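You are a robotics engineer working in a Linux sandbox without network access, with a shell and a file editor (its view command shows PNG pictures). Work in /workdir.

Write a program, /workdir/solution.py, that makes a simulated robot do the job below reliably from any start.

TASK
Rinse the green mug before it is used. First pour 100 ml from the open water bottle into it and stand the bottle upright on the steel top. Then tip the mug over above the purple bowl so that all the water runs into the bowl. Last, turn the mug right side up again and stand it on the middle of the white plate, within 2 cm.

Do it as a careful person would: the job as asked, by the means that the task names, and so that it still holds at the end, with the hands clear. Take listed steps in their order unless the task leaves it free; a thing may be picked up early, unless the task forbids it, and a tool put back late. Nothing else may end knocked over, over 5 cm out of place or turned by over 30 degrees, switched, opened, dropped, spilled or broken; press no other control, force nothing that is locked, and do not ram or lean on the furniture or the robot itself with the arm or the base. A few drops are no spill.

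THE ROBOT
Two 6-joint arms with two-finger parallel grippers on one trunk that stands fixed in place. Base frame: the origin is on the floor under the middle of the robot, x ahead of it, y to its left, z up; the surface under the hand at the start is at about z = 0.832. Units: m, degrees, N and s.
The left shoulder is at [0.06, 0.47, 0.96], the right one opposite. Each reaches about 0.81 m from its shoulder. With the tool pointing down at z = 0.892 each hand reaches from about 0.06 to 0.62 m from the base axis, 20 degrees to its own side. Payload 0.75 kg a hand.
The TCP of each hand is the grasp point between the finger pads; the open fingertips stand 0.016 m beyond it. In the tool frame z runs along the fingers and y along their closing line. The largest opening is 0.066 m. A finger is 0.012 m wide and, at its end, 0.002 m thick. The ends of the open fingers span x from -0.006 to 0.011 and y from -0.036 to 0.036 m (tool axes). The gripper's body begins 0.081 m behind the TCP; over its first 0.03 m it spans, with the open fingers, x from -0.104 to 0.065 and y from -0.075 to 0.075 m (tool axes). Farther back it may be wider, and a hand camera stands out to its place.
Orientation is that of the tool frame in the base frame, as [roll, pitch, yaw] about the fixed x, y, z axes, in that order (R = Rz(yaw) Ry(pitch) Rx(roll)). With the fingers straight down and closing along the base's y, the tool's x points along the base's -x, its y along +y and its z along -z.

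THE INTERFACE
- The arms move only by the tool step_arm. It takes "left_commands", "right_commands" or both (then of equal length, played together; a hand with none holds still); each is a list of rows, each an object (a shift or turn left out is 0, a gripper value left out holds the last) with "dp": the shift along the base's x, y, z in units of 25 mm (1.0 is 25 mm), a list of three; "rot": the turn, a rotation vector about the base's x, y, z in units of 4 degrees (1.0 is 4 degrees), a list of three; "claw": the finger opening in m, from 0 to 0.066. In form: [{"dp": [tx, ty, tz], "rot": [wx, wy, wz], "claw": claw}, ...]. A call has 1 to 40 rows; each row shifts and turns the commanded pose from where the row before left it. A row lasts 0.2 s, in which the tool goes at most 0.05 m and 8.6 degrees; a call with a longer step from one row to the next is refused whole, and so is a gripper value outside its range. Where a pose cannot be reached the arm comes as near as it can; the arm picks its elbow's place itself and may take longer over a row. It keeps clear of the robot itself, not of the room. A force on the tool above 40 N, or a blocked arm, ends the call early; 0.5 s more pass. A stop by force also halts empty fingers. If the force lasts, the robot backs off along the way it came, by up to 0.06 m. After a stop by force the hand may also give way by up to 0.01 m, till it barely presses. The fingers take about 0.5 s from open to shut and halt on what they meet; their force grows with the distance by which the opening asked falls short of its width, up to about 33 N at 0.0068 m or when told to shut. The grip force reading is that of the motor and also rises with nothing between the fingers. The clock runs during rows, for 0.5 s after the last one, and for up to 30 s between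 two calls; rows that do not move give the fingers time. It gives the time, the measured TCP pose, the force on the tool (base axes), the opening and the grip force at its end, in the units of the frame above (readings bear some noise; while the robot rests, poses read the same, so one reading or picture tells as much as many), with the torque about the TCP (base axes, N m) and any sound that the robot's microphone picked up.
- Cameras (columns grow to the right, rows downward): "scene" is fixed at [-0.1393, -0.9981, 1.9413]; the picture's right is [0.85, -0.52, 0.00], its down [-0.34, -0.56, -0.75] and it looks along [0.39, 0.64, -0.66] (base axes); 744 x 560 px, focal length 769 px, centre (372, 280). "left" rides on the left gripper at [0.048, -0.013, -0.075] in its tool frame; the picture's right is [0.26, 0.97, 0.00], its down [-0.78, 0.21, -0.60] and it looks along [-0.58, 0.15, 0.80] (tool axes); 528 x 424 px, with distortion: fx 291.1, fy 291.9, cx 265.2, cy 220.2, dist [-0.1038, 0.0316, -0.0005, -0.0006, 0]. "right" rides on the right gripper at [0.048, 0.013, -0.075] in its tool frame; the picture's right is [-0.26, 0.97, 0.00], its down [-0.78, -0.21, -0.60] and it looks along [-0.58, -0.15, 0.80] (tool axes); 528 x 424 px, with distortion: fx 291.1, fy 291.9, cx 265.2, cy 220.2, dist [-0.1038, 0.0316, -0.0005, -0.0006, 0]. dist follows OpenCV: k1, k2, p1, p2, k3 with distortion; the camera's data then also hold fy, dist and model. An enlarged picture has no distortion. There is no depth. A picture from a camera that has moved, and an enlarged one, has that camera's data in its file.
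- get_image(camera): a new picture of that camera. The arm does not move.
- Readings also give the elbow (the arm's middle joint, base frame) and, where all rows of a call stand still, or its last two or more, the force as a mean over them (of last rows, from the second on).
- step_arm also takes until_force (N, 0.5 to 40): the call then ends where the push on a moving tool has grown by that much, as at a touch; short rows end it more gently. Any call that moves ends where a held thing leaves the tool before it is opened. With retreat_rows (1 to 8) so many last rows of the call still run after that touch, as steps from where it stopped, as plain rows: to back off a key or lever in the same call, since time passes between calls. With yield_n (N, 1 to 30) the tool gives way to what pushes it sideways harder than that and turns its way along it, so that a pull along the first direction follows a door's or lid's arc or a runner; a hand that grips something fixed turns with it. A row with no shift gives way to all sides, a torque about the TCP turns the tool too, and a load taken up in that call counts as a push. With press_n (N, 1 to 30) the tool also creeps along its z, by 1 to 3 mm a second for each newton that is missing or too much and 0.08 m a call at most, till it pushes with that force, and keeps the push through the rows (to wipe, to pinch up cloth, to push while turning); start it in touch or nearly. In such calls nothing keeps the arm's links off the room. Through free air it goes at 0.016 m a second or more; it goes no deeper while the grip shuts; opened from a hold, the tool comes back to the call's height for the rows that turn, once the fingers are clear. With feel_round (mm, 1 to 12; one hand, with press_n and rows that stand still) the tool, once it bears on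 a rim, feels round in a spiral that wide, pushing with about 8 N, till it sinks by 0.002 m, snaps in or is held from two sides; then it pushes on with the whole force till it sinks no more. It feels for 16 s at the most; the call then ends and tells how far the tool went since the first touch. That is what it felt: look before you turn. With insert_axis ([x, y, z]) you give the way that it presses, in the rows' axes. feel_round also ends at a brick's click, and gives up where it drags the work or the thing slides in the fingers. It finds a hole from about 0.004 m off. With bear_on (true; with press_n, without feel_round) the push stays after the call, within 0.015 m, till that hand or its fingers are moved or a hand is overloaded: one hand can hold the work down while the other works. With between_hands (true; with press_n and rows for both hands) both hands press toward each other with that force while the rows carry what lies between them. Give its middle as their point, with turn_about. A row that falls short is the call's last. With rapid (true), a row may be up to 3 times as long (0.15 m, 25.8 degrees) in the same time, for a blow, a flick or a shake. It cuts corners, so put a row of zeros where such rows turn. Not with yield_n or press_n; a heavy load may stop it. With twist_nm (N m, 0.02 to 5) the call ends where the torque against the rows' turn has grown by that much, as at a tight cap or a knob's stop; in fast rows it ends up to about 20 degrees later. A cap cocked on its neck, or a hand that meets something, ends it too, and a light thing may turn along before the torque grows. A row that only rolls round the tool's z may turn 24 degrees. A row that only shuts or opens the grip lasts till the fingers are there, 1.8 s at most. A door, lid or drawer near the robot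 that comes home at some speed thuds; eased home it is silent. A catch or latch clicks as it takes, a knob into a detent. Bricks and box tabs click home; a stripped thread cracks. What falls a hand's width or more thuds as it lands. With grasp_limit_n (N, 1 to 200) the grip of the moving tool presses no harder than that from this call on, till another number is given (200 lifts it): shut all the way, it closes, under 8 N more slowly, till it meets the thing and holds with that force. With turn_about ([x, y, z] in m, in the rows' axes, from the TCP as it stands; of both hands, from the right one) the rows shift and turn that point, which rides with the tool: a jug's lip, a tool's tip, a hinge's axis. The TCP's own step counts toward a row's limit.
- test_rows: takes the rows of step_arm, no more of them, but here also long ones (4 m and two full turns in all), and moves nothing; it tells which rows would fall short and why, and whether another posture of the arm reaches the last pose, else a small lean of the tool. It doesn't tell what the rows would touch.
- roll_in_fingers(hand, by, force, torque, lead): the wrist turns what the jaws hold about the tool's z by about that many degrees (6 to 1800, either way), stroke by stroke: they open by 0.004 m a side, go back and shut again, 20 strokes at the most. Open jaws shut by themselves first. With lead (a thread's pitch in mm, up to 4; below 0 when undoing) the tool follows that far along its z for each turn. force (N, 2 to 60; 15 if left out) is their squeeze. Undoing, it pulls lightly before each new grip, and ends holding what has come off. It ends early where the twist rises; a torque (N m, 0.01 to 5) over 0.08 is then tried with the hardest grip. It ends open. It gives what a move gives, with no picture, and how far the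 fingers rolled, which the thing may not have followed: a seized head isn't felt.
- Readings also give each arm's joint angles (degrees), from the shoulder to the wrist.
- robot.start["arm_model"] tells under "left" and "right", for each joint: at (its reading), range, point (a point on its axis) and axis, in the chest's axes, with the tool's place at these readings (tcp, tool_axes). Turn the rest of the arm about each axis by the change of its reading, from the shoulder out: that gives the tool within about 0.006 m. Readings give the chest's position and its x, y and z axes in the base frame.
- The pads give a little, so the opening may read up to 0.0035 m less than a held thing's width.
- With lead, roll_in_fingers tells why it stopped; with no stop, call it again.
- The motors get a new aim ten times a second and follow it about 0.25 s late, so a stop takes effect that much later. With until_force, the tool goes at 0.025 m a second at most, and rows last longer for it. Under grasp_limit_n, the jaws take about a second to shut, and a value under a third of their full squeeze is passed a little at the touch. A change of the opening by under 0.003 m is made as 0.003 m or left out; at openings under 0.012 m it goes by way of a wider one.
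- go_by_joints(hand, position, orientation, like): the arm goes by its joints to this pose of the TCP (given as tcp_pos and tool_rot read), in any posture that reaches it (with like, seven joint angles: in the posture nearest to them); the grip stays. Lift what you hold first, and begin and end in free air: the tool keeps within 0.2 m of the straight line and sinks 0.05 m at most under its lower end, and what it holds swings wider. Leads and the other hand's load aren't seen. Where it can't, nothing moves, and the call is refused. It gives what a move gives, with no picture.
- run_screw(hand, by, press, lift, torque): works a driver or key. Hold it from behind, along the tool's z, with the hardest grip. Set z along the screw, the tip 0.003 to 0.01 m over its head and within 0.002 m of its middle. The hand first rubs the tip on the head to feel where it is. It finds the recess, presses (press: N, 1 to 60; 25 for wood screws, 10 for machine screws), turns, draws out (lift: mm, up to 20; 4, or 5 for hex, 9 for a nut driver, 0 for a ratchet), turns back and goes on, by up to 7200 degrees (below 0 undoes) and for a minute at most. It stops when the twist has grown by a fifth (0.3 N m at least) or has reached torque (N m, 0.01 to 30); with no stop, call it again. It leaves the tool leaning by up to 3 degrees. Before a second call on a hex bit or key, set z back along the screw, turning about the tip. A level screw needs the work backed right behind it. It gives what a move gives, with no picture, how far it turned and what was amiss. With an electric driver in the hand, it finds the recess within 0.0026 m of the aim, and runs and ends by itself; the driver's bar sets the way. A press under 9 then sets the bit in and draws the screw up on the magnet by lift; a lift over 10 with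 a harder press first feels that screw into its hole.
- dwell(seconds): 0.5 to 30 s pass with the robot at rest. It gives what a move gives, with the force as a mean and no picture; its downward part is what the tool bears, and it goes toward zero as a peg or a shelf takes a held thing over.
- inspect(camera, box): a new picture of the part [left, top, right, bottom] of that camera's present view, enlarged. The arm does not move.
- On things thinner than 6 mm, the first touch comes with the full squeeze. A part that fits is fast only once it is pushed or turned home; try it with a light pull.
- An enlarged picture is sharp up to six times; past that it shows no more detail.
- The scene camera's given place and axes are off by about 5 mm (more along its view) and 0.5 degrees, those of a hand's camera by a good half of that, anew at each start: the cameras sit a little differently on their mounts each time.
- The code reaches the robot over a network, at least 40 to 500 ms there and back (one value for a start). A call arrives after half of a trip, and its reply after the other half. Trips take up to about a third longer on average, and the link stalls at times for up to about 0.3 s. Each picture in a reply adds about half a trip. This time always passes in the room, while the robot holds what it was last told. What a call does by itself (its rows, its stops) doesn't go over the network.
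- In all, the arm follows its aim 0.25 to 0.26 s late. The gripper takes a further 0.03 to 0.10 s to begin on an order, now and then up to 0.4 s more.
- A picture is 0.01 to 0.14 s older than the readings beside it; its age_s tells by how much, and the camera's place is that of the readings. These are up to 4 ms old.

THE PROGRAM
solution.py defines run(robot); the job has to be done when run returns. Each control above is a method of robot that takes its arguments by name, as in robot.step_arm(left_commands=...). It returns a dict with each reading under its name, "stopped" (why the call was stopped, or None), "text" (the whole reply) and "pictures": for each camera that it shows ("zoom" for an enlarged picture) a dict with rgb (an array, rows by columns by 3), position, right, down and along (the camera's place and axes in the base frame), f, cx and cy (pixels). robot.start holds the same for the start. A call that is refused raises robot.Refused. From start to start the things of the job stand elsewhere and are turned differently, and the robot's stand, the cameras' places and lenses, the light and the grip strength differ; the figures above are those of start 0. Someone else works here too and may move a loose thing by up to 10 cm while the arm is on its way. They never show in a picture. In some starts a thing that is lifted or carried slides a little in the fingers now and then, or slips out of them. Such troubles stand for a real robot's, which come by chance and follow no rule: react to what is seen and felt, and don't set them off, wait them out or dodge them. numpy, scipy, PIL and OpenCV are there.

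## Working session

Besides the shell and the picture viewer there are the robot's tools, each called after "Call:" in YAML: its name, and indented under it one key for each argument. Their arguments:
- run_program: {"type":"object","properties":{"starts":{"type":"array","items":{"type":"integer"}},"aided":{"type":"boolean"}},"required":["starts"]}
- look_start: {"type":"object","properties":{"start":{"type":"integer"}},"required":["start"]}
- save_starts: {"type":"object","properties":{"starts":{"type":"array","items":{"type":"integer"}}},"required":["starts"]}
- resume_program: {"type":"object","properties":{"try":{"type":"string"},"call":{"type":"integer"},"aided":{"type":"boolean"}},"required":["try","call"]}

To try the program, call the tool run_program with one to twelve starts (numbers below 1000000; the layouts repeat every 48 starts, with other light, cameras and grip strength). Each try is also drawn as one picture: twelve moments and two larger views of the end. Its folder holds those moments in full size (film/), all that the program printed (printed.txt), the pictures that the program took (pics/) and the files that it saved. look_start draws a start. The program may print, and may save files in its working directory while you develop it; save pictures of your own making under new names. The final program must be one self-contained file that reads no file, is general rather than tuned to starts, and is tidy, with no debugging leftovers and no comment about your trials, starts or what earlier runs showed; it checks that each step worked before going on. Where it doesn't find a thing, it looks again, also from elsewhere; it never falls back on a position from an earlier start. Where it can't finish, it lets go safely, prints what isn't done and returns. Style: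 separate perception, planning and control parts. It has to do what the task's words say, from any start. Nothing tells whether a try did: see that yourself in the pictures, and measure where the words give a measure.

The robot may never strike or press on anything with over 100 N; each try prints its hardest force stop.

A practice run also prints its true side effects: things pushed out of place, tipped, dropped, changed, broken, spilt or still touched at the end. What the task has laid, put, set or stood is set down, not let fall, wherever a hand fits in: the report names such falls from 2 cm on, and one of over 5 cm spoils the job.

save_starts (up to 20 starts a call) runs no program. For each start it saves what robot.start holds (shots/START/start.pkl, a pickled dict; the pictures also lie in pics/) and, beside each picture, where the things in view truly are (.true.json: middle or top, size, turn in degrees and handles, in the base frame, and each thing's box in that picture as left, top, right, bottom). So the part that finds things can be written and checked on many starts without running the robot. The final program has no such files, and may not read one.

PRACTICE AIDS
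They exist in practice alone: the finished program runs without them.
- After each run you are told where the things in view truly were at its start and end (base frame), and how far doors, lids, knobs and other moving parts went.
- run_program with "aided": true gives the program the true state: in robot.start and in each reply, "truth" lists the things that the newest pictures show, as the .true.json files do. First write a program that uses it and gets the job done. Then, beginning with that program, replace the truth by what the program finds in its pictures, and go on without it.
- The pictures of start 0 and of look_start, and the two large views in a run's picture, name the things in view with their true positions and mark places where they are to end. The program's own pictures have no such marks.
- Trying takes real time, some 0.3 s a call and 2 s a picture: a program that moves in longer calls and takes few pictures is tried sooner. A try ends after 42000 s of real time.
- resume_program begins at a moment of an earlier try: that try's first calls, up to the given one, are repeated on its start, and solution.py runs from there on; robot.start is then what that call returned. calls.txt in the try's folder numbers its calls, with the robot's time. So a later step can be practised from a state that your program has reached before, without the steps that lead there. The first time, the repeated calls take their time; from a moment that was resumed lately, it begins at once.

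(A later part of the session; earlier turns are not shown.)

Call:
run_program:
  starts: [15,16,17,18]

```text
start 15: the program ran to its end; ended at 520 s after 569 calls; force stops 1, the hardest at 40 N; side effects: mug tipped; picture: runs/045_start15/film.png
truly, at the start (base frame, m): sparkling water bottle middle [0.3, -0.323, 0.938], turned 135.0 degrees; mug middle [0.298, 0.231, 0.879], turned -90.0 degrees; steel draining top top [0.54, -0.01, 0.832], turned -90.0 degrees; purple mixing bowl middle [0.692, 0.181, 0.879], turned 26.0 degrees; dinner plate middle [0.37, 0.004, 0.844], turned -90.0 degrees; lid middle [0.48, -0.25, 0.838], turned -90.0 degrees
truly, at the end (base frame, m): sparkling water bottle middle [0.302, -0.322, 0.938], turned 148.0 degrees; mug middle [0.385, 0.007, 0.891], turned 81.0 degrees; steel draining top top [0.54, -0.01, 0.832], turned -90.0 degrees; purple mixing bowl middle [0.692, 0.181, 0.879], turned 26.0 degrees; dinner plate middle [0.369, 0.004, 0.844], turned -90.0 degrees; lid middle [0.48, -0.25, 0.838], turned -90.0 degrees
@@ relocate [ 0.3586 -0.0285  0.841 ] 65.0 0.06
@@ stood None 161
@@ measured 99.7 0.151 32.06
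Trouble while trying to empty the mug into the bowl: the mug and the bowl do not show together
Trouble while trying to put the mug down: the left arm was stopped: stopped in row 1 (left hand): the force on the tool passed its limit at 40 N (the readings are from after the stop); the commanded pose is now the measured one
Trouble while trying to put the mug down: the mug met no support
Trouble while trying to put the mug down: the mug met no support
Trouble while trying to empty the mug into the bowl: the mug and the bowl do not show together
Trouble while trying to look around: the mug was not found
Trouble while trying to look around: the mug was not found
Trouble while trying to look around: the mug was not found
Not done: empty the mug into the bowl; stand the mug on the plate

start 16: the program ran to its end; ended at 220 s after 255 calls; force stops 0; side effects: none; picture: runs/045_start16/film.png
truly, at the start (base frame, m): sparkling water bottle middle [0.295, -0.357, 0.938], turned -82.0 degrees; mug middle [0.273, 0.256, 0.879], turned -90.0 degrees; purple mixing bowl middle [0.681, 0.127, 0.879], turned 62.0 degrees; dinner plate middle [0.331, -0.03, 0.844], turned -90.0 degrees; lid middle [0.48, -0.25, 0.838], turned -90.0 degrees
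truly, at the end (base frame, m): sparkling water bottle middle [0.303, -0.358, 0.938], turned -65.0 degrees; mug middle [0.329, -0.03, 0.886], turned 151.0 degrees; purple mixing bowl middle [0.681, 0.127, 0.879], turned 62.0 degrees; dinner plate middle [0.331, -0.03, 0.844], turned -90.0 degrees; lid middle [0.48, -0.25, 0.838], turned -90.0 degrees
@@ relocate [0.2939 0.188  0.832 ] 65.0 0.06
@@ stood None 170
@@ measured 100.5 0.191 32.26
@@ tipped 141 
@@ off 17.9
The job is done.

start 17: the program ran to its end; ended at 331 s after 338 calls; force stops 0; side effects: none; picture: runs/045_start17/film.png
truly, at the start (base frame, m): sparkling water bottle middle [0.35, -0.289, 0.938], turned -120.0 degrees; mug middle [0.278, 0.212, 0.879], turned -90.0 degrees; steel draining top top [0.54, -0.01, 0.832], turned -90.0 degrees; purple mixing bowl middle [0.687, 0.242, 0.879], turned -68.0 degrees; dinner plate middle [0.33, -0.074, 0.844], turned -92.0 degrees; lid middle [0.48, -0.25, 0.838], turned -90.0 degrees
truly, at the end (base frame, m): sparkling water bottle middle [0.355, -0.283, 0.938], turned -102.0 degrees; mug middle [0.326, -0.065, 0.886], turned 146.0 degrees; steel draining top top [0.54, -0.01, 0.832], turned -90.0 degrees; purple mixing bowl middle [0.687, 0.242, 0.879], turned -68.0 degrees; dinner plate middle [0.33, -0.074, 0.844], turned -92.0 degrees; lid middle [0.48, -0.25, 0.838], turned -90.0 degrees
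@@ relocate [0.3036 0.1349 0.832 ] 65.0 0.06
@@ stood None 166
Trouble while trying to pour 100 ml into the mug: the bottle has slid too far in the fingers
@@ measured 98.0 0.167 31.6
@@ tipped 140 
@@ off 11.0
The job is done.

start 18: the program ran to its end; ended at 280 s after 264 calls; force stops 0; side effects: none; picture: runs/045_start18/film.png
truly, at the start (base frame, m): sparkling water bottle middle [0.314, -0.373, 0.938], turned 86.0 degrees; mug middle [0.25, 0.227, 0.879], turned -90.0 degrees; steel draining top top [0.54, -0.11, 0.832], turned -90.0 degrees; purple mixing bowl middle [0.698, 0.174, 0.879], turned 170.0 degrees; dinner plate middle [0.32, 0.014, 0.844], turned -86.0 degrees; lid middle [0.48, -0.35, 0.838], turned -90.0 degrees
truly, at the end (base frame, m): sparkling water bottle middle [0.313, -0.369, 0.938], turned 78.0 degrees; mug middle [0.316, 0.024, 0.886], turned 152.0 degrees; steel draining top top [0.54, -0.11, 0.832], turned -90.0 degrees; purple mixing bowl middle [0.698, 0.174, 0.879], turned 170.0 degrees; dinner plate middle [0.32, 0.014, 0.844], turned -86.0 degrees; lid middle [0.48, -0.35, 0.838], turned -90.0 degrees
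@@ relocate [ 0.3082 -0.0158  0.841 ] 65.0 0.06
@@ stood None 157
@@ measured 90.7 0.156 29.65
@@ measured 100.2 0.16 32.18
@@ tipped 140 
@@ off 11.6
The job is done.
```

```bash
cd /workdir; ls; wc -l src/*.py solution.py; ls runs | tail -12
```

```text
dev
pics
runs
shots
solution.py
src
start0
   119 src/a_head.py
   160 src/c_view.py
   153 src/d_shapes.py
   191 src/e_find.py
   186 src/f_kin.py
   311 src/g_plan.py
   198 src/h_arm.py
   114 src/i_work.py
   296 src/j_hands.py
   143 src/k_pour.py
    87 src/l_job.py
  1998 solution.py
  3956 total
039_start11
040_start11
041_start13
042_start13
043_start14
043_start3
044_start14
044_start3
045_start15
045_start16
045_start17
045_start18
```

```bash
cd /workdir; cat src/a_head.py src/c_view.py src/d_shapes.py
```

```text
"""Rinse the green mug: pour 100 ml from the bottle into it, empty it into the purple
bowl and stand it on the middle of the white plate.

The file has four parts: geometry and models, perception, planning, and control.
Lengths are in metres and angles in degrees, in the robot's base frame.
"""
from collections import namedtuple
from functools import cached_property, partial

import cv2
import numpy as np
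from scipy.spatial.transform import Rotation

# ======================================================================================
# Geometry and models
# ======================================================================================

UP = np.array([0.0, 0.0, 1.0])
TOP_Z = 0.832                                    # height of the steel top


def unit(v):
    return v / np.linalg.norm(v, axis=-1, keepdims=True)


def heading(azimuth):
    """Level unit vector(s) at this azimuth."""
    a = np.radians(azimuth)
    return np.stack([np.cos(a), np.sin(a), np.zeros_like(a)], axis=-1)


def azimuth_of(v):
    return float(np.degrees(np.arctan2(v[1], v[0])))


def wrap(angle):
    return (angle + 180.0) % 360.0 - 180.0


def level_distance(a, b):
    return float(np.hypot(a[0] - b[0], a[1] - b[1]))


def from_rotvec(vector):
    return cv2.Rodrigues(np.radians(np.asarray(vector, float)))[0]


def to_rotvec(matrix):
    return Rotation.from_matrix(matrix).as_rotvec(degrees=True)


def rot_y(angle):
    c, s = np.cos(np.radians(angle)), np.sin(np.radians(angle))
    return np.array([[c, 0.0, s], [0.0, 1.0, 0.0], [-s, 0.0, c]])


def rot_z(angle):
    c, s = np.cos(np.radians(angle)), np.sin(np.radians(angle))
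    return np.array([[c, -s, 0.0], [s, c, 0.0], [0.0, 0.0, 1.0]])


class Pose:
    """A rigid placement: rotation matrix R and position p."""

    def __init__(self, R=np.eye(3), p=(0.0, 0.0, 0.0)):
        self.R, self.p = np.asarray(R, float), np.asarray(p, float)

    def __matmul__(self, other):
        return Pose(self.R @ other.R, self.R @ other.p + self.p)

    def __call__(self, points):
        return np.asarray(points, float) @ self.R.T + self.p

    def inverse(self):
        return Pose(self.R.T, -self.R.T @ self.p)

    def shifted(self, shift):
        return Pose(self.R, self.p + shift)

    def turned(self, rotvec, pivot):
        turn = from_rotvec(rotvec)
        return Pose(turn @ self.R, pivot + turn @ (self.p - pivot))

    def toward(self, other, share):
        turn = from_rotvec(share * to_rotvec(other.R @ self.R.T))
        return Pose(turn @ self.R, self.p + share * (other.p - self.p))

    def gap(self, other):
        """Distance and angle to another pose."""
        return np.linalg.norm(other.p - self.p), np.linalg.norm(to_rotvec(other.R @ self.R.T))

    @property
    def axis(self):
        return self.R[:, 2]

    @property
    def tilt(self):
        return float(np.degrees(np.arccos(np.clip(self.R[2, 2], -1.0, 1.0))))

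    @property
    def yaw(self):
        return azimuth_of(self.R[:, 0])


def standing(place, yaw=0.0, z=TOP_Z):
    """Pose of a thing that stands upright; a thing's origin is the middle of its foot."""
    return Pose(rot_z(yaw), [place[0], place[1], z])


def circle(radius, height, angles):
    return radius * heading(np.asarray(angles, float)) + height * UP


def euler_of(R):
    """Roll, pitch and yaw, also where the tool's x is upright."""
    pitch = np.degrees(np.arctan2(-R[2, 0], np.hypot(R[0, 0], R[1, 0])))
    yaw = azimuth_of(R[:, 0])
    rest = (rot_z(yaw) @ rot_y(pitch)).T @ R
    return [float(np.degrees(np.arctan2(rest[2, 1], rest[1, 1]))), float(pitch), yaw]

# ======================================================================================
# Perception: pictures and edge fitting
# ======================================================================================

class View:
    """One picture with its camera, and the colour maps that the finders use."""

    def __init__(self, picture, correction=Pose(), hidden=()):
        self.rgb = np.asarray(picture["rgb"], np.float32)
        axes = np.column_stack([picture["right"], picture["down"], picture["along"]])
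        self.camera = correction @ Pose(Rotation.from_matrix(axes).as_matrix(), picture["position"])
        self.focal = np.array([picture["f"], picture.get("fy", picture["f"])], float)
        self.centre = np.array([picture["cx"], picture["cy"]], float)
        self.distortion = picture.get("dist")
        self.size = np.array(self.rgb.shape[1::-1])
        self.hidden = hidden                     # point sets whose hulls block the sight

    def project(self, points):
        local = (np.asarray(points, float) - self.camera.p) @ self.camera.R
        xy = local[..., :2] / np.maximum(local[..., 2:], 1e-3)
        if self.distortion is not None:
            k1, k2, p1, p2, _ = self.distortion
            x, y = xy[..., 0], xy[..., 1]
            r2 = np.minimum(x * x + y * y, 2.0)
            tangential = np.stack([2 * p1 * x * y + p2 * (r2 + 2 * x * x),
                                   2 * p2 * x * y + p1 * (r2 + 2 * y * y)], axis=-1)
            xy = xy * (1 + k1 * r2 + k2 * r2 * r2)[..., None] + np.clip(tangential, -0.01, 0.01)
        return self.centre + self.focal * xy

    def pixels_per_metre(self, point):
        return self.focal[0] / max((point - self.camera.p) @ self.camera.axis, 0.02)

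    def sample(self, image, uv):
        """Values of a map at picture places of any array shape."""
        flat = np.clip(uv, -10, 2000).reshape(-1, 2).astype(np.float32) - 0.5
        padded = np.pad(flat, ((0, -len(flat) % 512), (0, 0))).reshape(-1, 512, 2)
        values = cv2.remap(image, padded, None, cv2.INTER_LINEAR, borderMode=cv2.BORDER_REPLICATE)
        return values.reshape(-1, *image.shape[2:])[:len(flat)].reshape(*uv.shape[:-1], *image.shape[2:])

    def shows(self, uv):
        return self.sample(self.free, uv) > 0.5

    @cached_property
    def free(self):
        """1 where the picture shows the room, 0 at its border and behind the robot."""
        free = np.zeros(self.rgb.shape[:2], np.float32)
        free[2:-2, 2:-2] = 1.0
        for points in self.hidden:
            ahead = points[(points - self.camera.p) @ self.camera.axis > 0.005]
            if len(ahead) >= 3:
                hull = cv2.convexHull(np.clip(self.project(ahead), -9000, 9000).astype(np.int32))
                cv2.fillConvexPoly(free, hull, 0.0)
        return free

    @cached_property
    def smooth(self):
        return cv2.GaussianBlur(self.rgb, (0, 0), 0.8)

    @cached_property
    def log(self):
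        return np.log(self.smooth + 10.0)

    @cached_property
    def light(self):
        return self.log.mean(axis=2)

    @cached_property
    def dark(self):
        return -self.light

    @cached_property
    def pale(self):
        return self.mixed(self.smooth, 0.5, 0.0, 0.5)

    @cached_property
    def green(self):
        return self.mixed(self.log, -0.5, 1.0, -0.5)

    @cached_property
    def green_nearby(self):
        return cv2.dilate(self.green, cv2.getStructuringElement(cv2.MORPH_ELLIPSE, (9, 9)))

    @cached_property
    def green_paint(self):
        return self.mixed(self.smooth, -0.5, 1.0, -0.5)

    @cached_property
    def blue(self):
        return self.mixed(self.log, -1.0, 0.0, 1.0)

    @cached_property
    def purple(self):
        return np.clip(np.minimum(self.mixed(self.log, 0.0, -1.0, 1.0), self.mixed(self.log, 2.0, -2.0, 0.0)), -0.1, 0.35)

    @cached_property
    def yellow(self):
        return np.minimum(self.mixed(self.log, 0.0, 1.0, -1.0), self.mixed(self.log, 1.0, 0.0, -1.0))

    @cached_property
    def yellow_paint(self):
        return np.minimum(self.mixed(self.smooth, 0.0, 1.0, -1.0), self.mixed(self.smooth, 1.0, 0.0, -1.0))

    @staticmethod
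    def mixed(image, *weights):
        return image @ np.array(weights, np.float32)


Edge = namedtuple("Edge", "points outward image strength in_sight", defaults=[True])
Edge.__doc__ = """Model points on an edge, points just outside it, the map in which the value falls
on the way out, the fall that counts as a full edge, and which of the points can be seen."""

Fit = namedtuple("Fit", "value support spread")
Fit.__doc__ = """A fitted value, the share of the expected edge that was found on it, and the
standard deviations of the fitted parameters."""


def edge_offsets(view, edge, reach):
    """For each point of an edge: its place, the normal, the offset to the best fall, its weight."""
    uv = view.project(edge.points)
    along = np.gradient(uv, axis=0)
    normal = unit(np.stack([along[:, 1], -along[:, 0]], axis=1) + 1e-9)
    normal *= np.where(np.sum(normal * (view.project(edge.outward) - uv), axis=1) < 0, -1.0, 1.0)[:, None]
    steps = np.arange(-np.ceil(reach) - 2, np.ceil(reach) + 2.1, 0.5)
    profile = view.sample(edge.image, uv[:, None] + steps[:, None] * normal[:, None])
    fall = (profile[:, :-6] - profile[:, 6:]) / edge.strength
    steps = steps[3:-3]
    best = np.argmax((np.minimum(fall, 1.0) + 0.2 * fall)[:, 1:-1] * (1 - 0.3 * (steps[1:-1] / steps[-1]) ** 2), axis=1) + 1
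    before, peak, after = (fall[np.arange(len(uv)), best + k] for k in (-1, 0, 1))
    offset = steps[best] + 0.5 * np.clip(0.5 * (before - after) / np.minimum(before - 2 * peak + after, -1e-6), -1, 1)
    seen = view.shows(uv) & view.shows(uv + offset[:, None] * normal) & edge.in_sight
    return uv, normal, offset, np.clip(1.5 * peak - 0.5, 0.0, 1.0) * seen, seen


def fit_edges(view, edges_at, start, sigma, reaches, noise=0.6):
    """Adjust parameters until the edges `edges_at(parameters)` lie on those of the picture.

    `sigma` tells how far each parameter may be from `start`, `reaches` how many pixels are
    searched in each round.
    """
    start, sigma = np.asarray(start, float), np.asarray(sigma, float)
    x = start.copy()

    def places(parameters):
        return view.project(np.concatenate([edge.points for edge in edges_at(parameters)]))

    for reach in reaches:
        found = [edge_offsets(view, edge, reach) for edge in edges_at(x)]
        uv, normal, offset, weight, seen = (np.concatenate(part) for part in zip(*found))
        jacobian = np.stack([np.sum((places(x + 0.01 * step) - uv) * normal, axis=1) / 0.01
                             for step in np.diag(sigma)], axis=1)
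        change = np.zeros(len(x))
        for width in np.geomspace(max(reach, 1.5), max(0.25 * reach, 1.2), 6):
            trust = weight / (1 + ((offset - jacobian @ change) / width) ** 2) ** 2 / (4 * noise ** 2)
            information = jacobian.T @ (jacobian * trust[:, None]) + np.eye(len(x))
            change = np.linalg.solve(information, jacobian.T @ (trust * offset) - (x - start) / sigma)
        x = x + change * sigma
    on_edge = weight * (np.abs(offset - jacobian @ change) < 3 * noise)
    support = on_edge.sum() / max(seen.sum(), 0.35 * len(seen))
    return Fit(x, float(support), sigma * np.sqrt(np.diag(np.linalg.inv(information))))


# ======================================================================================
# Perception: what the things look like
# ======================================================================================

Contrast = namedtuple("Contrast", "inner outer image strength")
Contrast.__doc__ = """Pairs of points, with x towards the camera, between which a map falls by about
`strength`; without outer points the fall is taken to the picture's median. A thing has a set of
contrasts for each way it can look; they tell roughly where it is, and its edges tell exactly."""


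def round_edge(pose, radius, height, angles, image, strength, outward=(0.001, 0.0)):
    return Edge(pose(circle(radius, height, angles)),
                pose(circle(radius + outward[0], height + outward[1], angles)), image, strength)


class Mug:
    """Green mug with a white inside; its handle lies along its x."""
    name, radius, height, grid, view_radius = "mug", 0.039, 0.095, (0.005, 0.005, 0.015), 0.062
    least_support = 0.55
    foot_radius = 0.037
    white_rim = (0.0376, 0.0935)                 # radius and height at which white turns green
    handle = np.array([[0.045, 0, 0.079], [0.052, 0, 0.0805], [0.059, 0, 0.079], [0.065, 0, 0.074],
                       [0.069, 0, 0.067], [0.071, 0, 0.058]])       # upper part of its middle line
    handle_width, handle_depth = 0.015, 0.010
    middle = 0.009                               # from the axis, halfway to the middle of body and handle
    inner_radii, floor_height = (0.034, 0.0355), 0.005         # inside, at the foot and at the rim

    @classmethod
    def inner_radius(cls, height):
        return np.interp(height, [0.0, cls.height], cls.inner_radii)

    @classmethod
    def millilitres(cls, level):
        return 1e6 * np.pi * cls.inner_radius(level / 2) ** 2 * max(level - cls.floor_height, 0.0)

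    @classmethod
    def contrasts(cls):
        front, around = np.linspace(-75, 75, 9), np.arange(0.0, 360.0, 30.0)
        wall = np.concatenate([circle(0.0388, height, front) for height in (0.09, 0.075)])
        flanks = np.array([[0.0, side, height] for height in (0.05, 0.065, 0.08) for side in (-1, 1)])
        from_aside = [Contrast(wall, None, "green", 0.4),
                      Contrast(wall, circle(0.026, 0.095, np.tile(front, 2)), "green", 0.4),
                      Contrast(flanks * [1, 0.033, 1] + [0.02, 0, 0], flanks * [1, 0.049, 1], "green", 0.3),
                      Contrast(circle(0.032, 0.095, around), circle(0.039, 0.085, 0 * around), "pale", 40.0)]
        from_above = [Contrast(circle(0.0385, 0.093, around), circle(radius, 0.093, around), "green_nearby", 0.15)
                      for radius in (0.028, 0.05)]
        return [from_aside, from_above]

    @classmethod
    def edges(cls, view, pose):
        eye = pose.inverse()(view.camera.p)
        edges = [round_edge(pose, *cls.white_rim, np.arange(0.0, 360.0, 4.0), view.pale, 30.0)]
        flare = (cls.radius - cls.foot_radius) / cls.height
        heights = np.linspace(0.012, 0.088, 20)[:, None]
        grazing = (cls.foot_radius + eye[2] * flare) / np.hypot(eye[0], eye[1])
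        for side in (-1, 1):
            angle = azimuth_of(eye) + side * np.degrees(np.arccos(min(grazing, 1.0)))
            wall = (cls.foot_radius + flare * heights) * heading(angle) + heights * UP
            edges.append(Edge(pose(wall), pose(wall + 0.001 * heading(angle)), view.green_paint, 10.0,
                              grazing < 0.6))
        return edges

    @classmethod
    def handle_edges(cls, view, pose):
        """The handle's two flanks and its outer end, as they show from above."""
        line = np.concatenate([np.linspace(a, b, 3, endpoint=False) for a, b in zip(cls.handle, cls.handle[1:])])
        edges = [Edge(pose(line + [0, side * cls.handle_width / 2, 0]), pose(line + [0, side * cls.handle_width, 0]),
                      view.green, 0.15) for side in (-1, 1)]
        rays = (cls.handle - pose.inverse()(view.camera.p)) * [1, 0, 1]
        last = np.argmax(np.arctan2(rays[:, 0], -rays[:, 2]))
        outward = unit(np.cross(rays[last], [0, 1, 0]))
        end = cls.handle[last] + cls.handle_depth / 2 * outward + np.linspace([0, -0.002, 0], [0, 0.002, 0], 12)
        return edges + [Edge(pose(end), pose(end + 0.001 * outward), view.green, 0.15)]


class Bowl:
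    name, radius, height, grid, view_radius = "bowl", 0.108, 0.095, (0.008, 0.008, 0.015), 0.135
    least_support = 0.45

    @classmethod
    def contrasts(cls):
        far, near = np.linspace(80, 280, 16), np.linspace(-60, 60, 6)
        return [[Contrast(circle(0.098, 0.095, far), circle(0.118, 0.095, far), "purple", 0.3),
                 Contrast(circle(0.085, 0.095, near), None, "purple", 0.3)]]

    @classmethod
    def edges(cls, view, pose):
        """The rim, wherever the outer wall does not show beside it."""
        eye, around = pose.inverse()(view.camera.p) - cls.height * UP, np.arange(0.0, 360.0, 3.0)
        rim = round_edge(pose, cls.radius, cls.height - 0.002, around, view.purple, 0.2)
        return [rim._replace(in_sight=heading(around) @ eye - cls.radius < 0.4 * eye[2])]


class Plate:
    name, radius, height, grid, view_radius = "plate", 0.134, 0.025, (0.008, 0.008, 0.015), 0.16
    least_support = 0.38
    well_height = 0.009

    @classmethod
    def contrasts(cls):
        around = np.arange(0.0, 360.0, 15.0)
        return [[Contrast(circle(0.125, 0.024, around), circle(0.143, 0.025, around), "light", 0.3),
                 Contrast(circle(0.08, 0.012, around[::2]), None, "light", 0.3)]]

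    @classmethod
    def edges(cls, view, pose):
        return [round_edge(pose, cls.radius, cls.height - 0.002, np.arange(0.0, 360.0, 3.0), view.smooth[..., 2].copy(), 25.0)]


class Lid:
    name, radius, height, grid = "lid", 0.016, 0.013, 0.004

    @classmethod
    def contrasts(cls):
        around = np.arange(0.0, 360.0, 45.0)
        return [[Contrast(circle(0.003, 0.013, around), None, "yellow", 0.8),
                 Contrast(circle(0.011, 0.013, around), circle(0.028, 0.008, around), "yellow", 0.8)]]


class Bottle:
    """Clear bottle, known by the yellow ring round its neck."""
    name, radius, height, grid, view_radius = "bottle", 0.032, 0.213, (0.003, 0.003, 0.015), 0.045
    least_support = 0.55
    ring_radius, ring_heights = 0.0155, (0.1972, 0.2008)
    ring = 0.199 * UP
    mouth_radius, stripe_height = 0.012, 0.113

    @classmethod
    def contrasts(cls):
        near = np.linspace(-120, 120, 12)
        ring = circle(0.0145, 0.199, near)
        return [[Contrast(ring, None, "yellow", 0.5),
                 Contrast(ring, circle(0.022, 0.193, near), "yellow", 0.4),
                 Contrast(ring, circle(0.004, 0.207, near), "yellow", 0.4)]]

    @classmethod
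    def edges(cls, view, pose):
        eye = pose.inverse()(view.camera.p) - cls.ring
        towards, distance = azimuth_of(eye), np.hypot(eye[0], eye[1])
        low, high = cls.ring_heights
        steep, far = bool(eye[2] > 0.55 * distance), np.linspace(92, 130, 8)
        from_above = [round_edge(pose, cls.ring_radius, height, towards + angles, view.yellow_paint, 25.0)
                      for height, angles in ((low, np.linspace(-88, 88, 30)), (high, far), (high, -far))]
        from_aside = [round_edge(pose, cls.ring_radius, height, towards + np.linspace(-62, 62, 18), view.yellow, 0.3, (0.0, way))
                      for height, way in ((low, -0.001), (high, 0.001))]
        for side in (-1, 1):
            outward = heading(towards + side * np.degrees(np.arccos(min(cls.ring_radius / distance, 1.0))))
            end = cls.ring_radius * outward + np.linspace(low + 0.001, high - 0.0006, 14)[:, None] * UP
            from_aside.append(Edge(pose(end), pose(end + 0.001 * outward), view.yellow, 0.3))
        return ([edge._replace(in_sight=steep) for edge in from_above]
                + [edge._replace(in_sight=not steep) for edge in from_aside])
```

```bash
cd /workdir; cat src/e_find.py src/f_kin.py
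```

```text
# ======================================================================================
# Perception: finding things
# ======================================================================================

def lattice(low, high, step):
    axes = [np.arange(a, b + 1e-9, c) for a, b, c in zip(low, high, np.broadcast_to(step, 3))]
    return np.stack(np.meshgrid(*axes, indexing="ij"), axis=-1).reshape(-1, 3)


def contrast_scores(view, contrasts, places, R, stride=1):
    """For each place, how well all of these contrasts show in the picture (1 at best)."""
    towards = (view.camera.p - places) @ R
    towards = unit(towards * [1, 1, 0] + 1e-9)
    frames = np.stack([towards, np.cross(UP, towards), np.broadcast_to(UP, towards.shape)], axis=1) @ R.T
    scores = []
    for contrast in contrasts:
        image = getattr(view, contrast.image)
        inner = view.project(places[:, None] + contrast.inner[::stride] @ frames)
        shown, outside = view.shows(inner), np.median(image[::4, ::4])
        if contrast.outer is not None:
            outer = view.project(places[:, None] + contrast.outer[::stride] @ frames)
            shown, outside = shown & view.shows(outer), view.sample(image, outer)
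        fall = (view.sample(image, inner) - outside) / contrast.strength
        merit = 0.9 * np.clip(fall, -1, 1) + 0.033 * np.clip(fall, -3, 3)
        scores.append(np.sum(merit * shown, axis=1) / np.maximum(shown.sum(axis=1), 0.7 * shown.shape[1]))
    return np.exp(np.mean(np.log(np.maximum(scores, 0.01)), axis=0))


def candidates(view, shape, places, R=np.eye(3), count=8, least=0.25):
    """The likeliest distinct poses of a thing among these places, best first."""
    uv = view.project(places + R[:, 2] * shape.height)
    margin = 0.3 * view.size * (shape.radius > 0.1)
    places = places[np.all((uv > -margin) & (uv < view.size + margin), axis=1)]
    if len(places) == 0:
        return []
    looks = shape.contrasts()
    places = np.concatenate([places[np.argsort(-contrast_scores(view, look, places, R, stride=3))[:1200]] for look in looks])
    scores, found = np.max([contrast_scores(view, look, places, R) for look in looks], axis=0), []
    while len(found) < count and scores.max() > least:
        best = places[np.argmax(scores)]
        found.append(Pose(R, best))
        found[-1].score = scores.max()  #DBG
        scores = np.where(np.linalg.norm(places - best, axis=1) < 0.05, 0.0, scores)
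    return found


def refine(view, shape, pose, shift, turn, with_handle=False, pivot=None):
    """Fit a thing's pose to its edges. `shift` and `turn` are the leeway along and about its axes."""
    pivot = pose(shape.height * UP) if pivot is None else pivot

    def pose_at(x):
        return pose.turned(pose.R @ x[3:], pivot).shifted(pose.R @ x[:3])

    def edges_at(x):
        trial = pose_at(x)
        return shape.edges(view, trial) + (shape.handle_edges(view, trial) if with_handle else [])

    scale = view.pixels_per_metre(pose(shape.height * UP))
    widest = np.clip(1.6 * shape.grid[0] * scale, 4.0, 60.0)
    sigma = [*np.broadcast_to(shift, 3), *(turn if np.ndim(turn) else (turn, turn, 6.0))]
    fit = fit_edges(view, edges_at, np.zeros(6), sigma, np.geomspace(widest, 3.0, 5), noise=max(0.6, 0.00025 * scale))
    return Fit(pose_at(fit.value), fit.support, fit.spread)


def at_height(view, shape, pose, z):
    """The pose slid along the line of sight until the thing's foot is at this height."""
    ray = pose(shape.height * UP) - view.camera.p
    return pose.shifted(ray * (z - pose.p[2]) / ray[2])


FINGER_CORNERS = np.array([[0.0157, 0.0124, -0.015], [0.0094, 0.0002, 0.0148],     # outward of the pad's face
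                           [-0.0007, 0.0, 0.0147], [-0.0074, 0.0, -0.020]])


def finger_hulls(width):
    """Points in the tool frame whose hulls cover what the two fingers hide."""
    outline = np.array([[0.0125, -0.002, 0.018], [-0.003, -0.002, 0.018], [0.0125, 0.004, 0.018], [0.029, 0.030, -0.05],
                        [0.021, -0.002, -0.03], [-0.016, -0.002, -0.05], [-0.016, 0.03, -0.05]])
    return [(outline + [0, width / 2, 0]) * [1, side, 1] for side in (-1, 1)]


def mount_error(view, width):
    """How far a hand's camera sits from its given place, judged by the fingers in its picture.

    `view` is in the tool frame.
    """
    def edges_at(error):
        edges = []
        for side in (-1, 1):
            corners = (FINGER_CORNERS + [0, width / 2, 0]) * [1, side, 1] - error
            for a, b, shares, outward in ((1, 0, np.linspace(0.12, 1, 16), [0, 0, 1]), (1, 2, np.linspace(0.2, 0.8, 5), [0, -side, 0]),
                                          (2, 3, np.linspace(0.1, 1, 16), [0, -side, 0])):
                line = corners[a] + shares[:, None] * (corners[b] - corners[a])
                edges.append(Edge(line, line + 0.002 * np.array(outward), view.dark, 0.35))
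        return edges

    fit = fit_edges(view, edges_at, np.zeros(3), [0.0025] * 3, (20, 12, 6, 3), noise=0.8)
    print("mount", fit.value * 1e3, fit.support)  #DBG
    return fit.value if fit.support > 0.5 else np.zeros(3)


def handle_yaw(view, mug):
    """The mug's pose turned so that its x lies along the handle, seen from above; or None."""
    turns = np.arange(0.0, 360.0, 2.0)
    line = Mug.handle[1:5]

    def greenness(side):
        points = np.stack([mug((line + [0, side, 0]) @ rot_z(turn).T) for turn in turns])
        uv = view.project(points)
        return np.where(view.shows(uv), np.clip(view.sample(view.green, uv) / 0.4, 0.0, 1.3), 0.0).mean(axis=1)

    scores = (greenness(-0.003) + greenness(0.003) - greenness(-0.012) - greenness(0.012)) / 2
    print("    handle score", scores.max().round(2))  #DBG
    return Pose(mug.R @ rot_z(turns[np.argmax(scores)]), mug.p) if scores.max() > 0.35 else None


def bottle_from_aside(view, expected, reach):
    """Where the bottle stands, by the bearing and the width of its ring in an undistorted picture
    taken from about the ring's height; or None."""
    yellow = (view.yellow > np.median(view.yellow) + 0.4).astype(np.uint8)
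    _, labels, stats, _ = cv2.connectedComponentsWithStats(cv2.morphologyEx(yellow, cv2.MORPH_OPEN, np.ones((3, 3))))
    ahead = azimuth_of(expected.p - view.camera.p)
    for label in 1 + np.argsort(-stats[1:, cv2.CC_STAT_AREA])[:6]:
        pixels = np.argwhere(labels == label)[:, ::-1] + 0.5
        rays = np.column_stack([(pixels - view.centre) / view.focal, np.ones(len(pixels))]) @ view.camera.R.T @ rot_z(ahead)
        right, left = np.percentile(np.degrees(np.arctan2(rays[:, 1], rays[:, 0])), [0.2, 99.8])
        distance = Bottle.ring_radius / np.sin(np.radians(max(left - right, 0.5) / 2))
        rise = np.median(rays[:, 2] / np.hypot(rays[:, 0], rays[:, 1])) * (distance - 0.8 * Bottle.ring_radius)
        guess = Pose(p=view.camera.p + distance * heading(ahead + (left + right) / 2) + rise * UP - Bottle.ring)
        if np.linalg.norm(guess.p - expected.p) < reach + 0.03:
            fit = refine(view, Bottle, guess, 0.01, 4.0)
            print("  aside", guess.p, fit.value(Bottle.ring) - Bottle.ring, round(fit.support, 2))  #DBG
            place = fit.value(Bottle.ring) - Bottle.ring
            if fit.support > 0.42 and np.linalg.norm(place - expected.p) < reach:
                return Pose(p=place)
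    return None


def levelled(pose, pivot):
    """The pose of a standing thing, its seeming tilt taken for an error in the hand's orientation."""
    upright = pose.turned(np.degrees(np.cross(pose.axis, UP)), pivot)
    return standing(upright.p, upright.yaw, upright.p[2])


def held_mug(view, tool, in_hand):
    """The mug's pose in the tool frame, allowing for it to have swung or slid between the pads; or None."""
    pinch, mug = tool([0.004, 0.0, -0.005]), tool @ in_hand
    fits = [refine(view, Mug, mug.turned(angle * tool.R[:, 1], pinch).shifted(-slide * mug.axis),
                   (0.003, 0.0012, 0.003), (1.0, 4.0, 2.0), with_handle=True, pivot=pinch)
            for slide in (0.0, 0.01) for angle in (0.0, -12.0, 12.0, -25.0, 25.0)]
    best = max(fits, key=lambda fit: fit.support - 0.006 * fit.value.gap(mug)[1])
    print("  held", [round(f.support, 2) for f in fits], round(best.support, 2), to_rotvec(mug.R.T @ best.value.R).round(1), (1e3 * (mug.inverse()(pinch) - best.value.inverse()(pinch))).round(1))  #DBG
    draw(view, Mug.edges(view, best.value) + Mug.handle_edges(view, best.value), "held")  #DBG
    return tool.inverse() @ best.value if best.support > 0.4 else None


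def stripe_height(view, bottle):
    """How high the upper edge of the label's green stripe shows on a bottle at this pose; or None."""
    heights, near = np.arange(0.14, 0.06, -0.0005), azimuth_of(bottle.inverse()(view.camera.p)) + np.linspace(-35.0, 35.0, 15)
    uv = view.project(bottle(np.stack([circle(Bottle.radius, height, near) for height in heights])))
    green = view.sample(view.green, uv)
    green = green > np.percentile(green, 25) + 0.22
    edges = heights[np.argmax(green, axis=0)][green.any(axis=0)]
    return float(np.median(edges)) if len(edges) > 10 and np.ptp(np.percentile(edges, [25, 75])) < 0.008 else None


class WaterGauge:
    """Finds the water's edge on the mug's far wall, where a blue tint ends that a first picture lacks."""
    HEIGHTS = np.arange(-0.002, 0.075, 0.00025)

    def __init__(self, view, mug):
        far = azimuth_of(mug.inverse()(view.camera.p)) + np.linspace(140.0, 220.0, 60)
        self.wall = mug(np.stack([circle(Mug.inner_radius(height), height, far) for height in self.HEIGHTS]))
        self.first = self.tint(view)

    def tint(self, view):
        return view.sample(view.blue, view.project(self.wall))

    def millilitres(self, view):
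        """What the mug holds, or None if no new edge shows."""
        profile = np.median(self.tint(view) - self.first, axis=1)
        means = np.convolve(profile, np.full(12, 1 / 12), "valid")          # over 3 mm
        below, above = means[:-20], means[20:]                              # 2 mm are left between
        best = int(np.argmax(below - above))
        step = below[best] - above[best]
        shares = np.clip((profile[best + 8:best + 24] - above[best]) / max(step, 1e-6), 0.0, 1.0)
        level = np.interp(best + 7.5 + shares.sum(), np.arange(len(profile)), self.HEIGHTS)
        self.step, self.level = step, level  #DBG
        return Mug.millilitres(level) if step > 0.035 and level > Mug.floor_height - 0.002 else None


# ======================================================================================
# Planning: kinematics and clearance
# ======================================================================================

FINGERTIP = np.array([0.004, 0.0, 0.015])        # midway between the fingers' ends, in the tool frame


class Trouble(Exception):
    """A step did not work out."""


class Linkage:
    """Kinematics and rough body of one arm."""
    UPPER_ARM, FOREARM, HAND, ELBOW_OFFSET = 0.3059, 0.300, 0.1997, 11.31
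    LOW = np.array([-175.0, -104.0, 2.0, -175.0, -105.0, -175.0])
    HIGH = np.array([175.0, 70.0, 178.0, 175.0, 126.0, 175.0])
    LONGEST_LEVER = 0.58                         # beyond it the shoulder cannot raise a load

    def __init__(self, side):
        self.sign = 1.0 if side == "right" else -1.0
        self.shoulder = np.array([0.06, -0.47 * self.sign, 0.96])
        self.camera = np.array([0.048, 0.013 * self.sign, -0.075])
        self.hand_balls = np.array(                                # x, y, z, radius in the tool frame
            [[0.003, side * 0.034, 0.008, 0.008] for side in (-1, 1)]
            + [[0.004, side * 0.040, -0.018, 0.013] for side in (-1, 1)]
            + [[0.000, side * 0.045, -0.055, 0.021] for side in (-1, 1)]
            + [[0.000, y, -0.100, 0.022] for y in (-0.056, -0.02, 0.02, 0.056)]
            + [[0.047, 0.013 * self.sign, -0.090, 0.022], [-0.082, 0.0, -0.112, 0.031], [-0.045, 0.0, -0.12, 0.02],
               [0.0, 0.0, -0.135, 0.036], [0.0, 0.0, -0.17, 0.036]])

    def chain(self, q):
        """Elbow, wrist and tool pose at these joint angles."""
        base = rot_z(self.sign * q[0])
        elbow = self.shoulder + base @ rot_y(q[1] + self.ELBOW_OFFSET)[:, 2] * self.UPPER_ARM
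        forearm = base @ rot_y(q[1] + q[2])
        wrist = elbow + forearm[:, 2] * self.FOREARM
        R = forearm @ rot_z(self.sign * q[3]) @ rot_y(q[4]) @ rot_z(self.sign * q[5])
        return elbow, wrist, Pose(R, wrist + self.HAND * R[:, 2])

    def tool(self, q):
        return self.chain(q)[2]

    def postures(self, tool):
        """The two joint vectors that give this tool pose, whatever their limits; none if too far."""
        reach = tool.p - self.HAND * tool.axis - self.shoulder
        span, a, b = np.linalg.norm(reach), self.UPPER_ARM, self.FOREARM
        if not 0.05 < span < a + b - 1e-4:
            return []
        azimuth = azimuth_of(reach)
        lean = np.degrees(np.arccos(reach[2] / span) - np.arccos((a * a + span * span - b * b) / (2 * a * span)))
        bend = 180.0 - np.degrees(np.arccos((a * a + b * b - span * span) / (2 * a * b)))
        M = (rot_z(azimuth) @ rot_y(lean + bend)).T @ tool.R
        return [np.array([self.sign * azimuth, lean - self.ELBOW_OFFSET, bend + self.ELBOW_OFFSET,
                          self.sign * azimuth_of(flip * M[:, 2]), flip * np.degrees(np.arccos(np.clip(M[2, 2], -1, 1))),
                          self.sign * azimuth_of(flip * M[2, :] * [-1, 1, 0])]) for flip in (1, -1)]

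    def slack(self, q):
        """Degrees left to the nearest joint limit; 2.5 mm of unused reach count as one."""
        span = (self.UPPER_ARM + self.FOREARM) * np.cos(np.radians(q[2] - self.ELBOW_OFFSET) / 2)
        return min(np.min(q - self.LOW), np.min(self.HIGH - q), (0.603 - span) / 0.0025, 160.0 - q[2])

    def lever(self, q):
        """How far from the shoulder the weight of arm and load acts."""
        _, wrist, tool = self.chain(q)
        return level_distance(self.shoulder, wrist + 0.35 * (tool.p - wrist))

    def track(self, start, tools):
        """Joint vectors that follow these tool poses from `start` on, or None where they can't."""
        path = [start]
        for tool in tools:
            options = [path[-1] + wrap(q - path[-1]) for q in self.postures(tool)]
            q = min(options, key=lambda q: np.abs(q - path[-1]).sum(), default=None)
            if q is None or self.slack(q) < min(0.0, self.slack(start)) - 0.5 or np.abs(q - path[-1]).max() > 40.0:
                return None
            path.append(q)
        return path[1:]

    def balls(self, q):
        """The arm as balls: rows of x, y, z, radius."""
        elbow, wrist, tool = self.chain(q)
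        links = np.concatenate([np.linspace(self.shoulder, elbow, 5)[2:], np.linspace(elbow, wrist, 7)[1:]])
        return np.concatenate([np.column_stack([links, np.full(len(links), 0.04)]), placed(self.hand_balls, tool)])


def placed(balls, pose):
    return np.column_stack([pose(balls[:, :3]), balls[:, 3]])


def lathe(profile):
    """Balls that line a round thing, from rows of (radius, height)."""
    points = np.concatenate([circle(radius - 0.006, height, np.arange(0.0, 360.0, 45.0)) for radius, height in profile])
    return np.column_stack([points, np.full(len(points), 0.007)])


BODIES = {Mug: lathe([(0.037, 0.007), (0.038, 0.05), (0.039, 0.088)]),
          Bottle: lathe([(0.032, 0.007), (0.032, 0.07), (0.032, 0.135), (0.023, 0.16), (0.015, 0.185), (0.015, 0.206)])}

POSTS = {Mug: [(0.0, 0.0, 0.039, 0.095), (0.06, 0.0, 0.018, 0.085)],      # upright cylinders: x, y, radius, height
         Bottle: [(0.0, 0.0, 0.032, 0.16), (0.0, 0.0, 0.02, 0.213)],
         Plate: [(x, y, 0.015, 0.025) for x, y, _ in circle(0.12, 0.0, np.arange(0.0, 360.0, 15.0))],
         Bowl: [(0.0, 0.0, 0.125, 0.095)], Lid: [(0.0, 0.0, 0.016, 0.013)]}


class Room:
    """What a moving arm has to keep clear of."""
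    WALL_X = 0.875
    TAP = np.array([0.76, -0.72, 0.16, 1.19])                      # x, y, radius, z of its top

    def __init__(self, things, other_arm=None):
        self.things, self.other_arm = things, other_arm
        self.posts = np.array([self.TAP] + [[*pose([x, y, 0.0])[:2], radius, pose.p[2] + height] for shape, pose in things.items()
                                            for x, y, radius, height in POSTS[shape]])

    @property
    def front_x(self):
        """From here on the top is surely flat: far enough from the robot, or behind where things stand."""
        return min([0.28] + [pose.p[0] - min(shape.radius, 0.11) + 0.03 for shape, pose in self.things.items()])

    def having(self, shape, pose):
        return Room({**self.things, shape: pose}, self.other_arm)

    def without(self, *shapes):
        return Room({shape: pose for shape, pose in self.things.items() if shape not in shapes}, self.other_arm)

    def vacancy(self, place):
        """Level distance from this place to the nearest thing's outline."""
        return min(level_distance(place, pose.p) - shape.radius for shape, pose in self.things.items())

    def clearance(self, balls, with_top=True):
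        points, radii = balls[:, :3], balls[:, 3]
        aside = np.linalg.norm(points[:, None, :2] - self.posts[:, :2], axis=2) - self.posts[:, 2]
        above = points[:, None, 2] - self.posts[:, 3]
        outside = np.hypot(np.maximum(aside, 0), np.maximum(above, 0)) + np.minimum(np.maximum(aside, above), 0)
        gaps = [outside.min(axis=1), self.WALL_X - points[:, 0]]
        if with_top:
            gaps.append(points[:, 2] - TOP_Z)
        if self.other_arm is not None:
            apart = np.linalg.norm(points[:, None] - self.other_arm[:, :3], axis=2) - self.other_arm[:, 3]
            gaps.append(apart.min(axis=1) - 0.02)
        return float(np.min(np.array(gaps) - radii))


def glide(*poses, step=0.02, turn=6.0):
    """Closely spaced poses along straight lines through these; the first is left out."""
    path = []
    for a, b in zip(poses, poses[1:]):
        distance, angle = a.gap(b)
        count = int(np.ceil(max(distance / step, angle / turn, 1e-6)))
        path += [a.toward(b, k / count) for k in range(1, count + 1)]
    return path


def joint_line(*postures, step=6.0):
    path = []
    for a, b in zip(postures, postures[1:]):
        path += list(np.linspace(a, b, int(np.abs(b - a).max() / step) + 2)[1:])
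    return path


def free_route(linkage, room, start, goal, margin=0.04):
    """Postures between which an empty arm swings from `start` to `goal`, or None."""
    def raised(q, by):
        return q - [0.0, by, 0.3 * by, 0.0, 0.0, 0.0]

    gaps = [room.clearance(linkage.balls(q)) for q in (start, goal)]
    needed = min(margin, min(gaps) - 0.005)
    detours = [[raised(start, by), raised(goal, by), goal] for by in (12.0, 25.0, 40.0)]
    for route in [[goal], *detours] if gaps[0] > 0.015 else [*detours, [goal]]:
        if all(linkage.slack(q) > -0.5 + min(0.0, linkage.slack(start)) and room.clearance(linkage.balls(q)) > needed
               for q in joint_line(start, *route)):
            return route
    return None


def pointing(azimuth, pitch, camera_above):
    """Tool orientation with the fingers towards `azimuth`, `pitch` below level, closing level."""
    return rot_z(azimuth) @ rot_y(90.0 + pitch) @ rot_z(180.0 if camera_above else 0.0)


def gazing(linkage, target, azimuth, elevation, distance, above_fingers=0.0):
    """Tool pose whose camera sees `target` between the fingertips, or some degrees above them."""
    R = pointing(azimuth, elevation - 26.0 + above_fingers, camera_above=True)
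    sight = R @ rot_y(above_fingers) @ unit(FINGERTIP - linkage.camera)
    return Pose(R, target - distance * sight - R @ linkage.camera)
```

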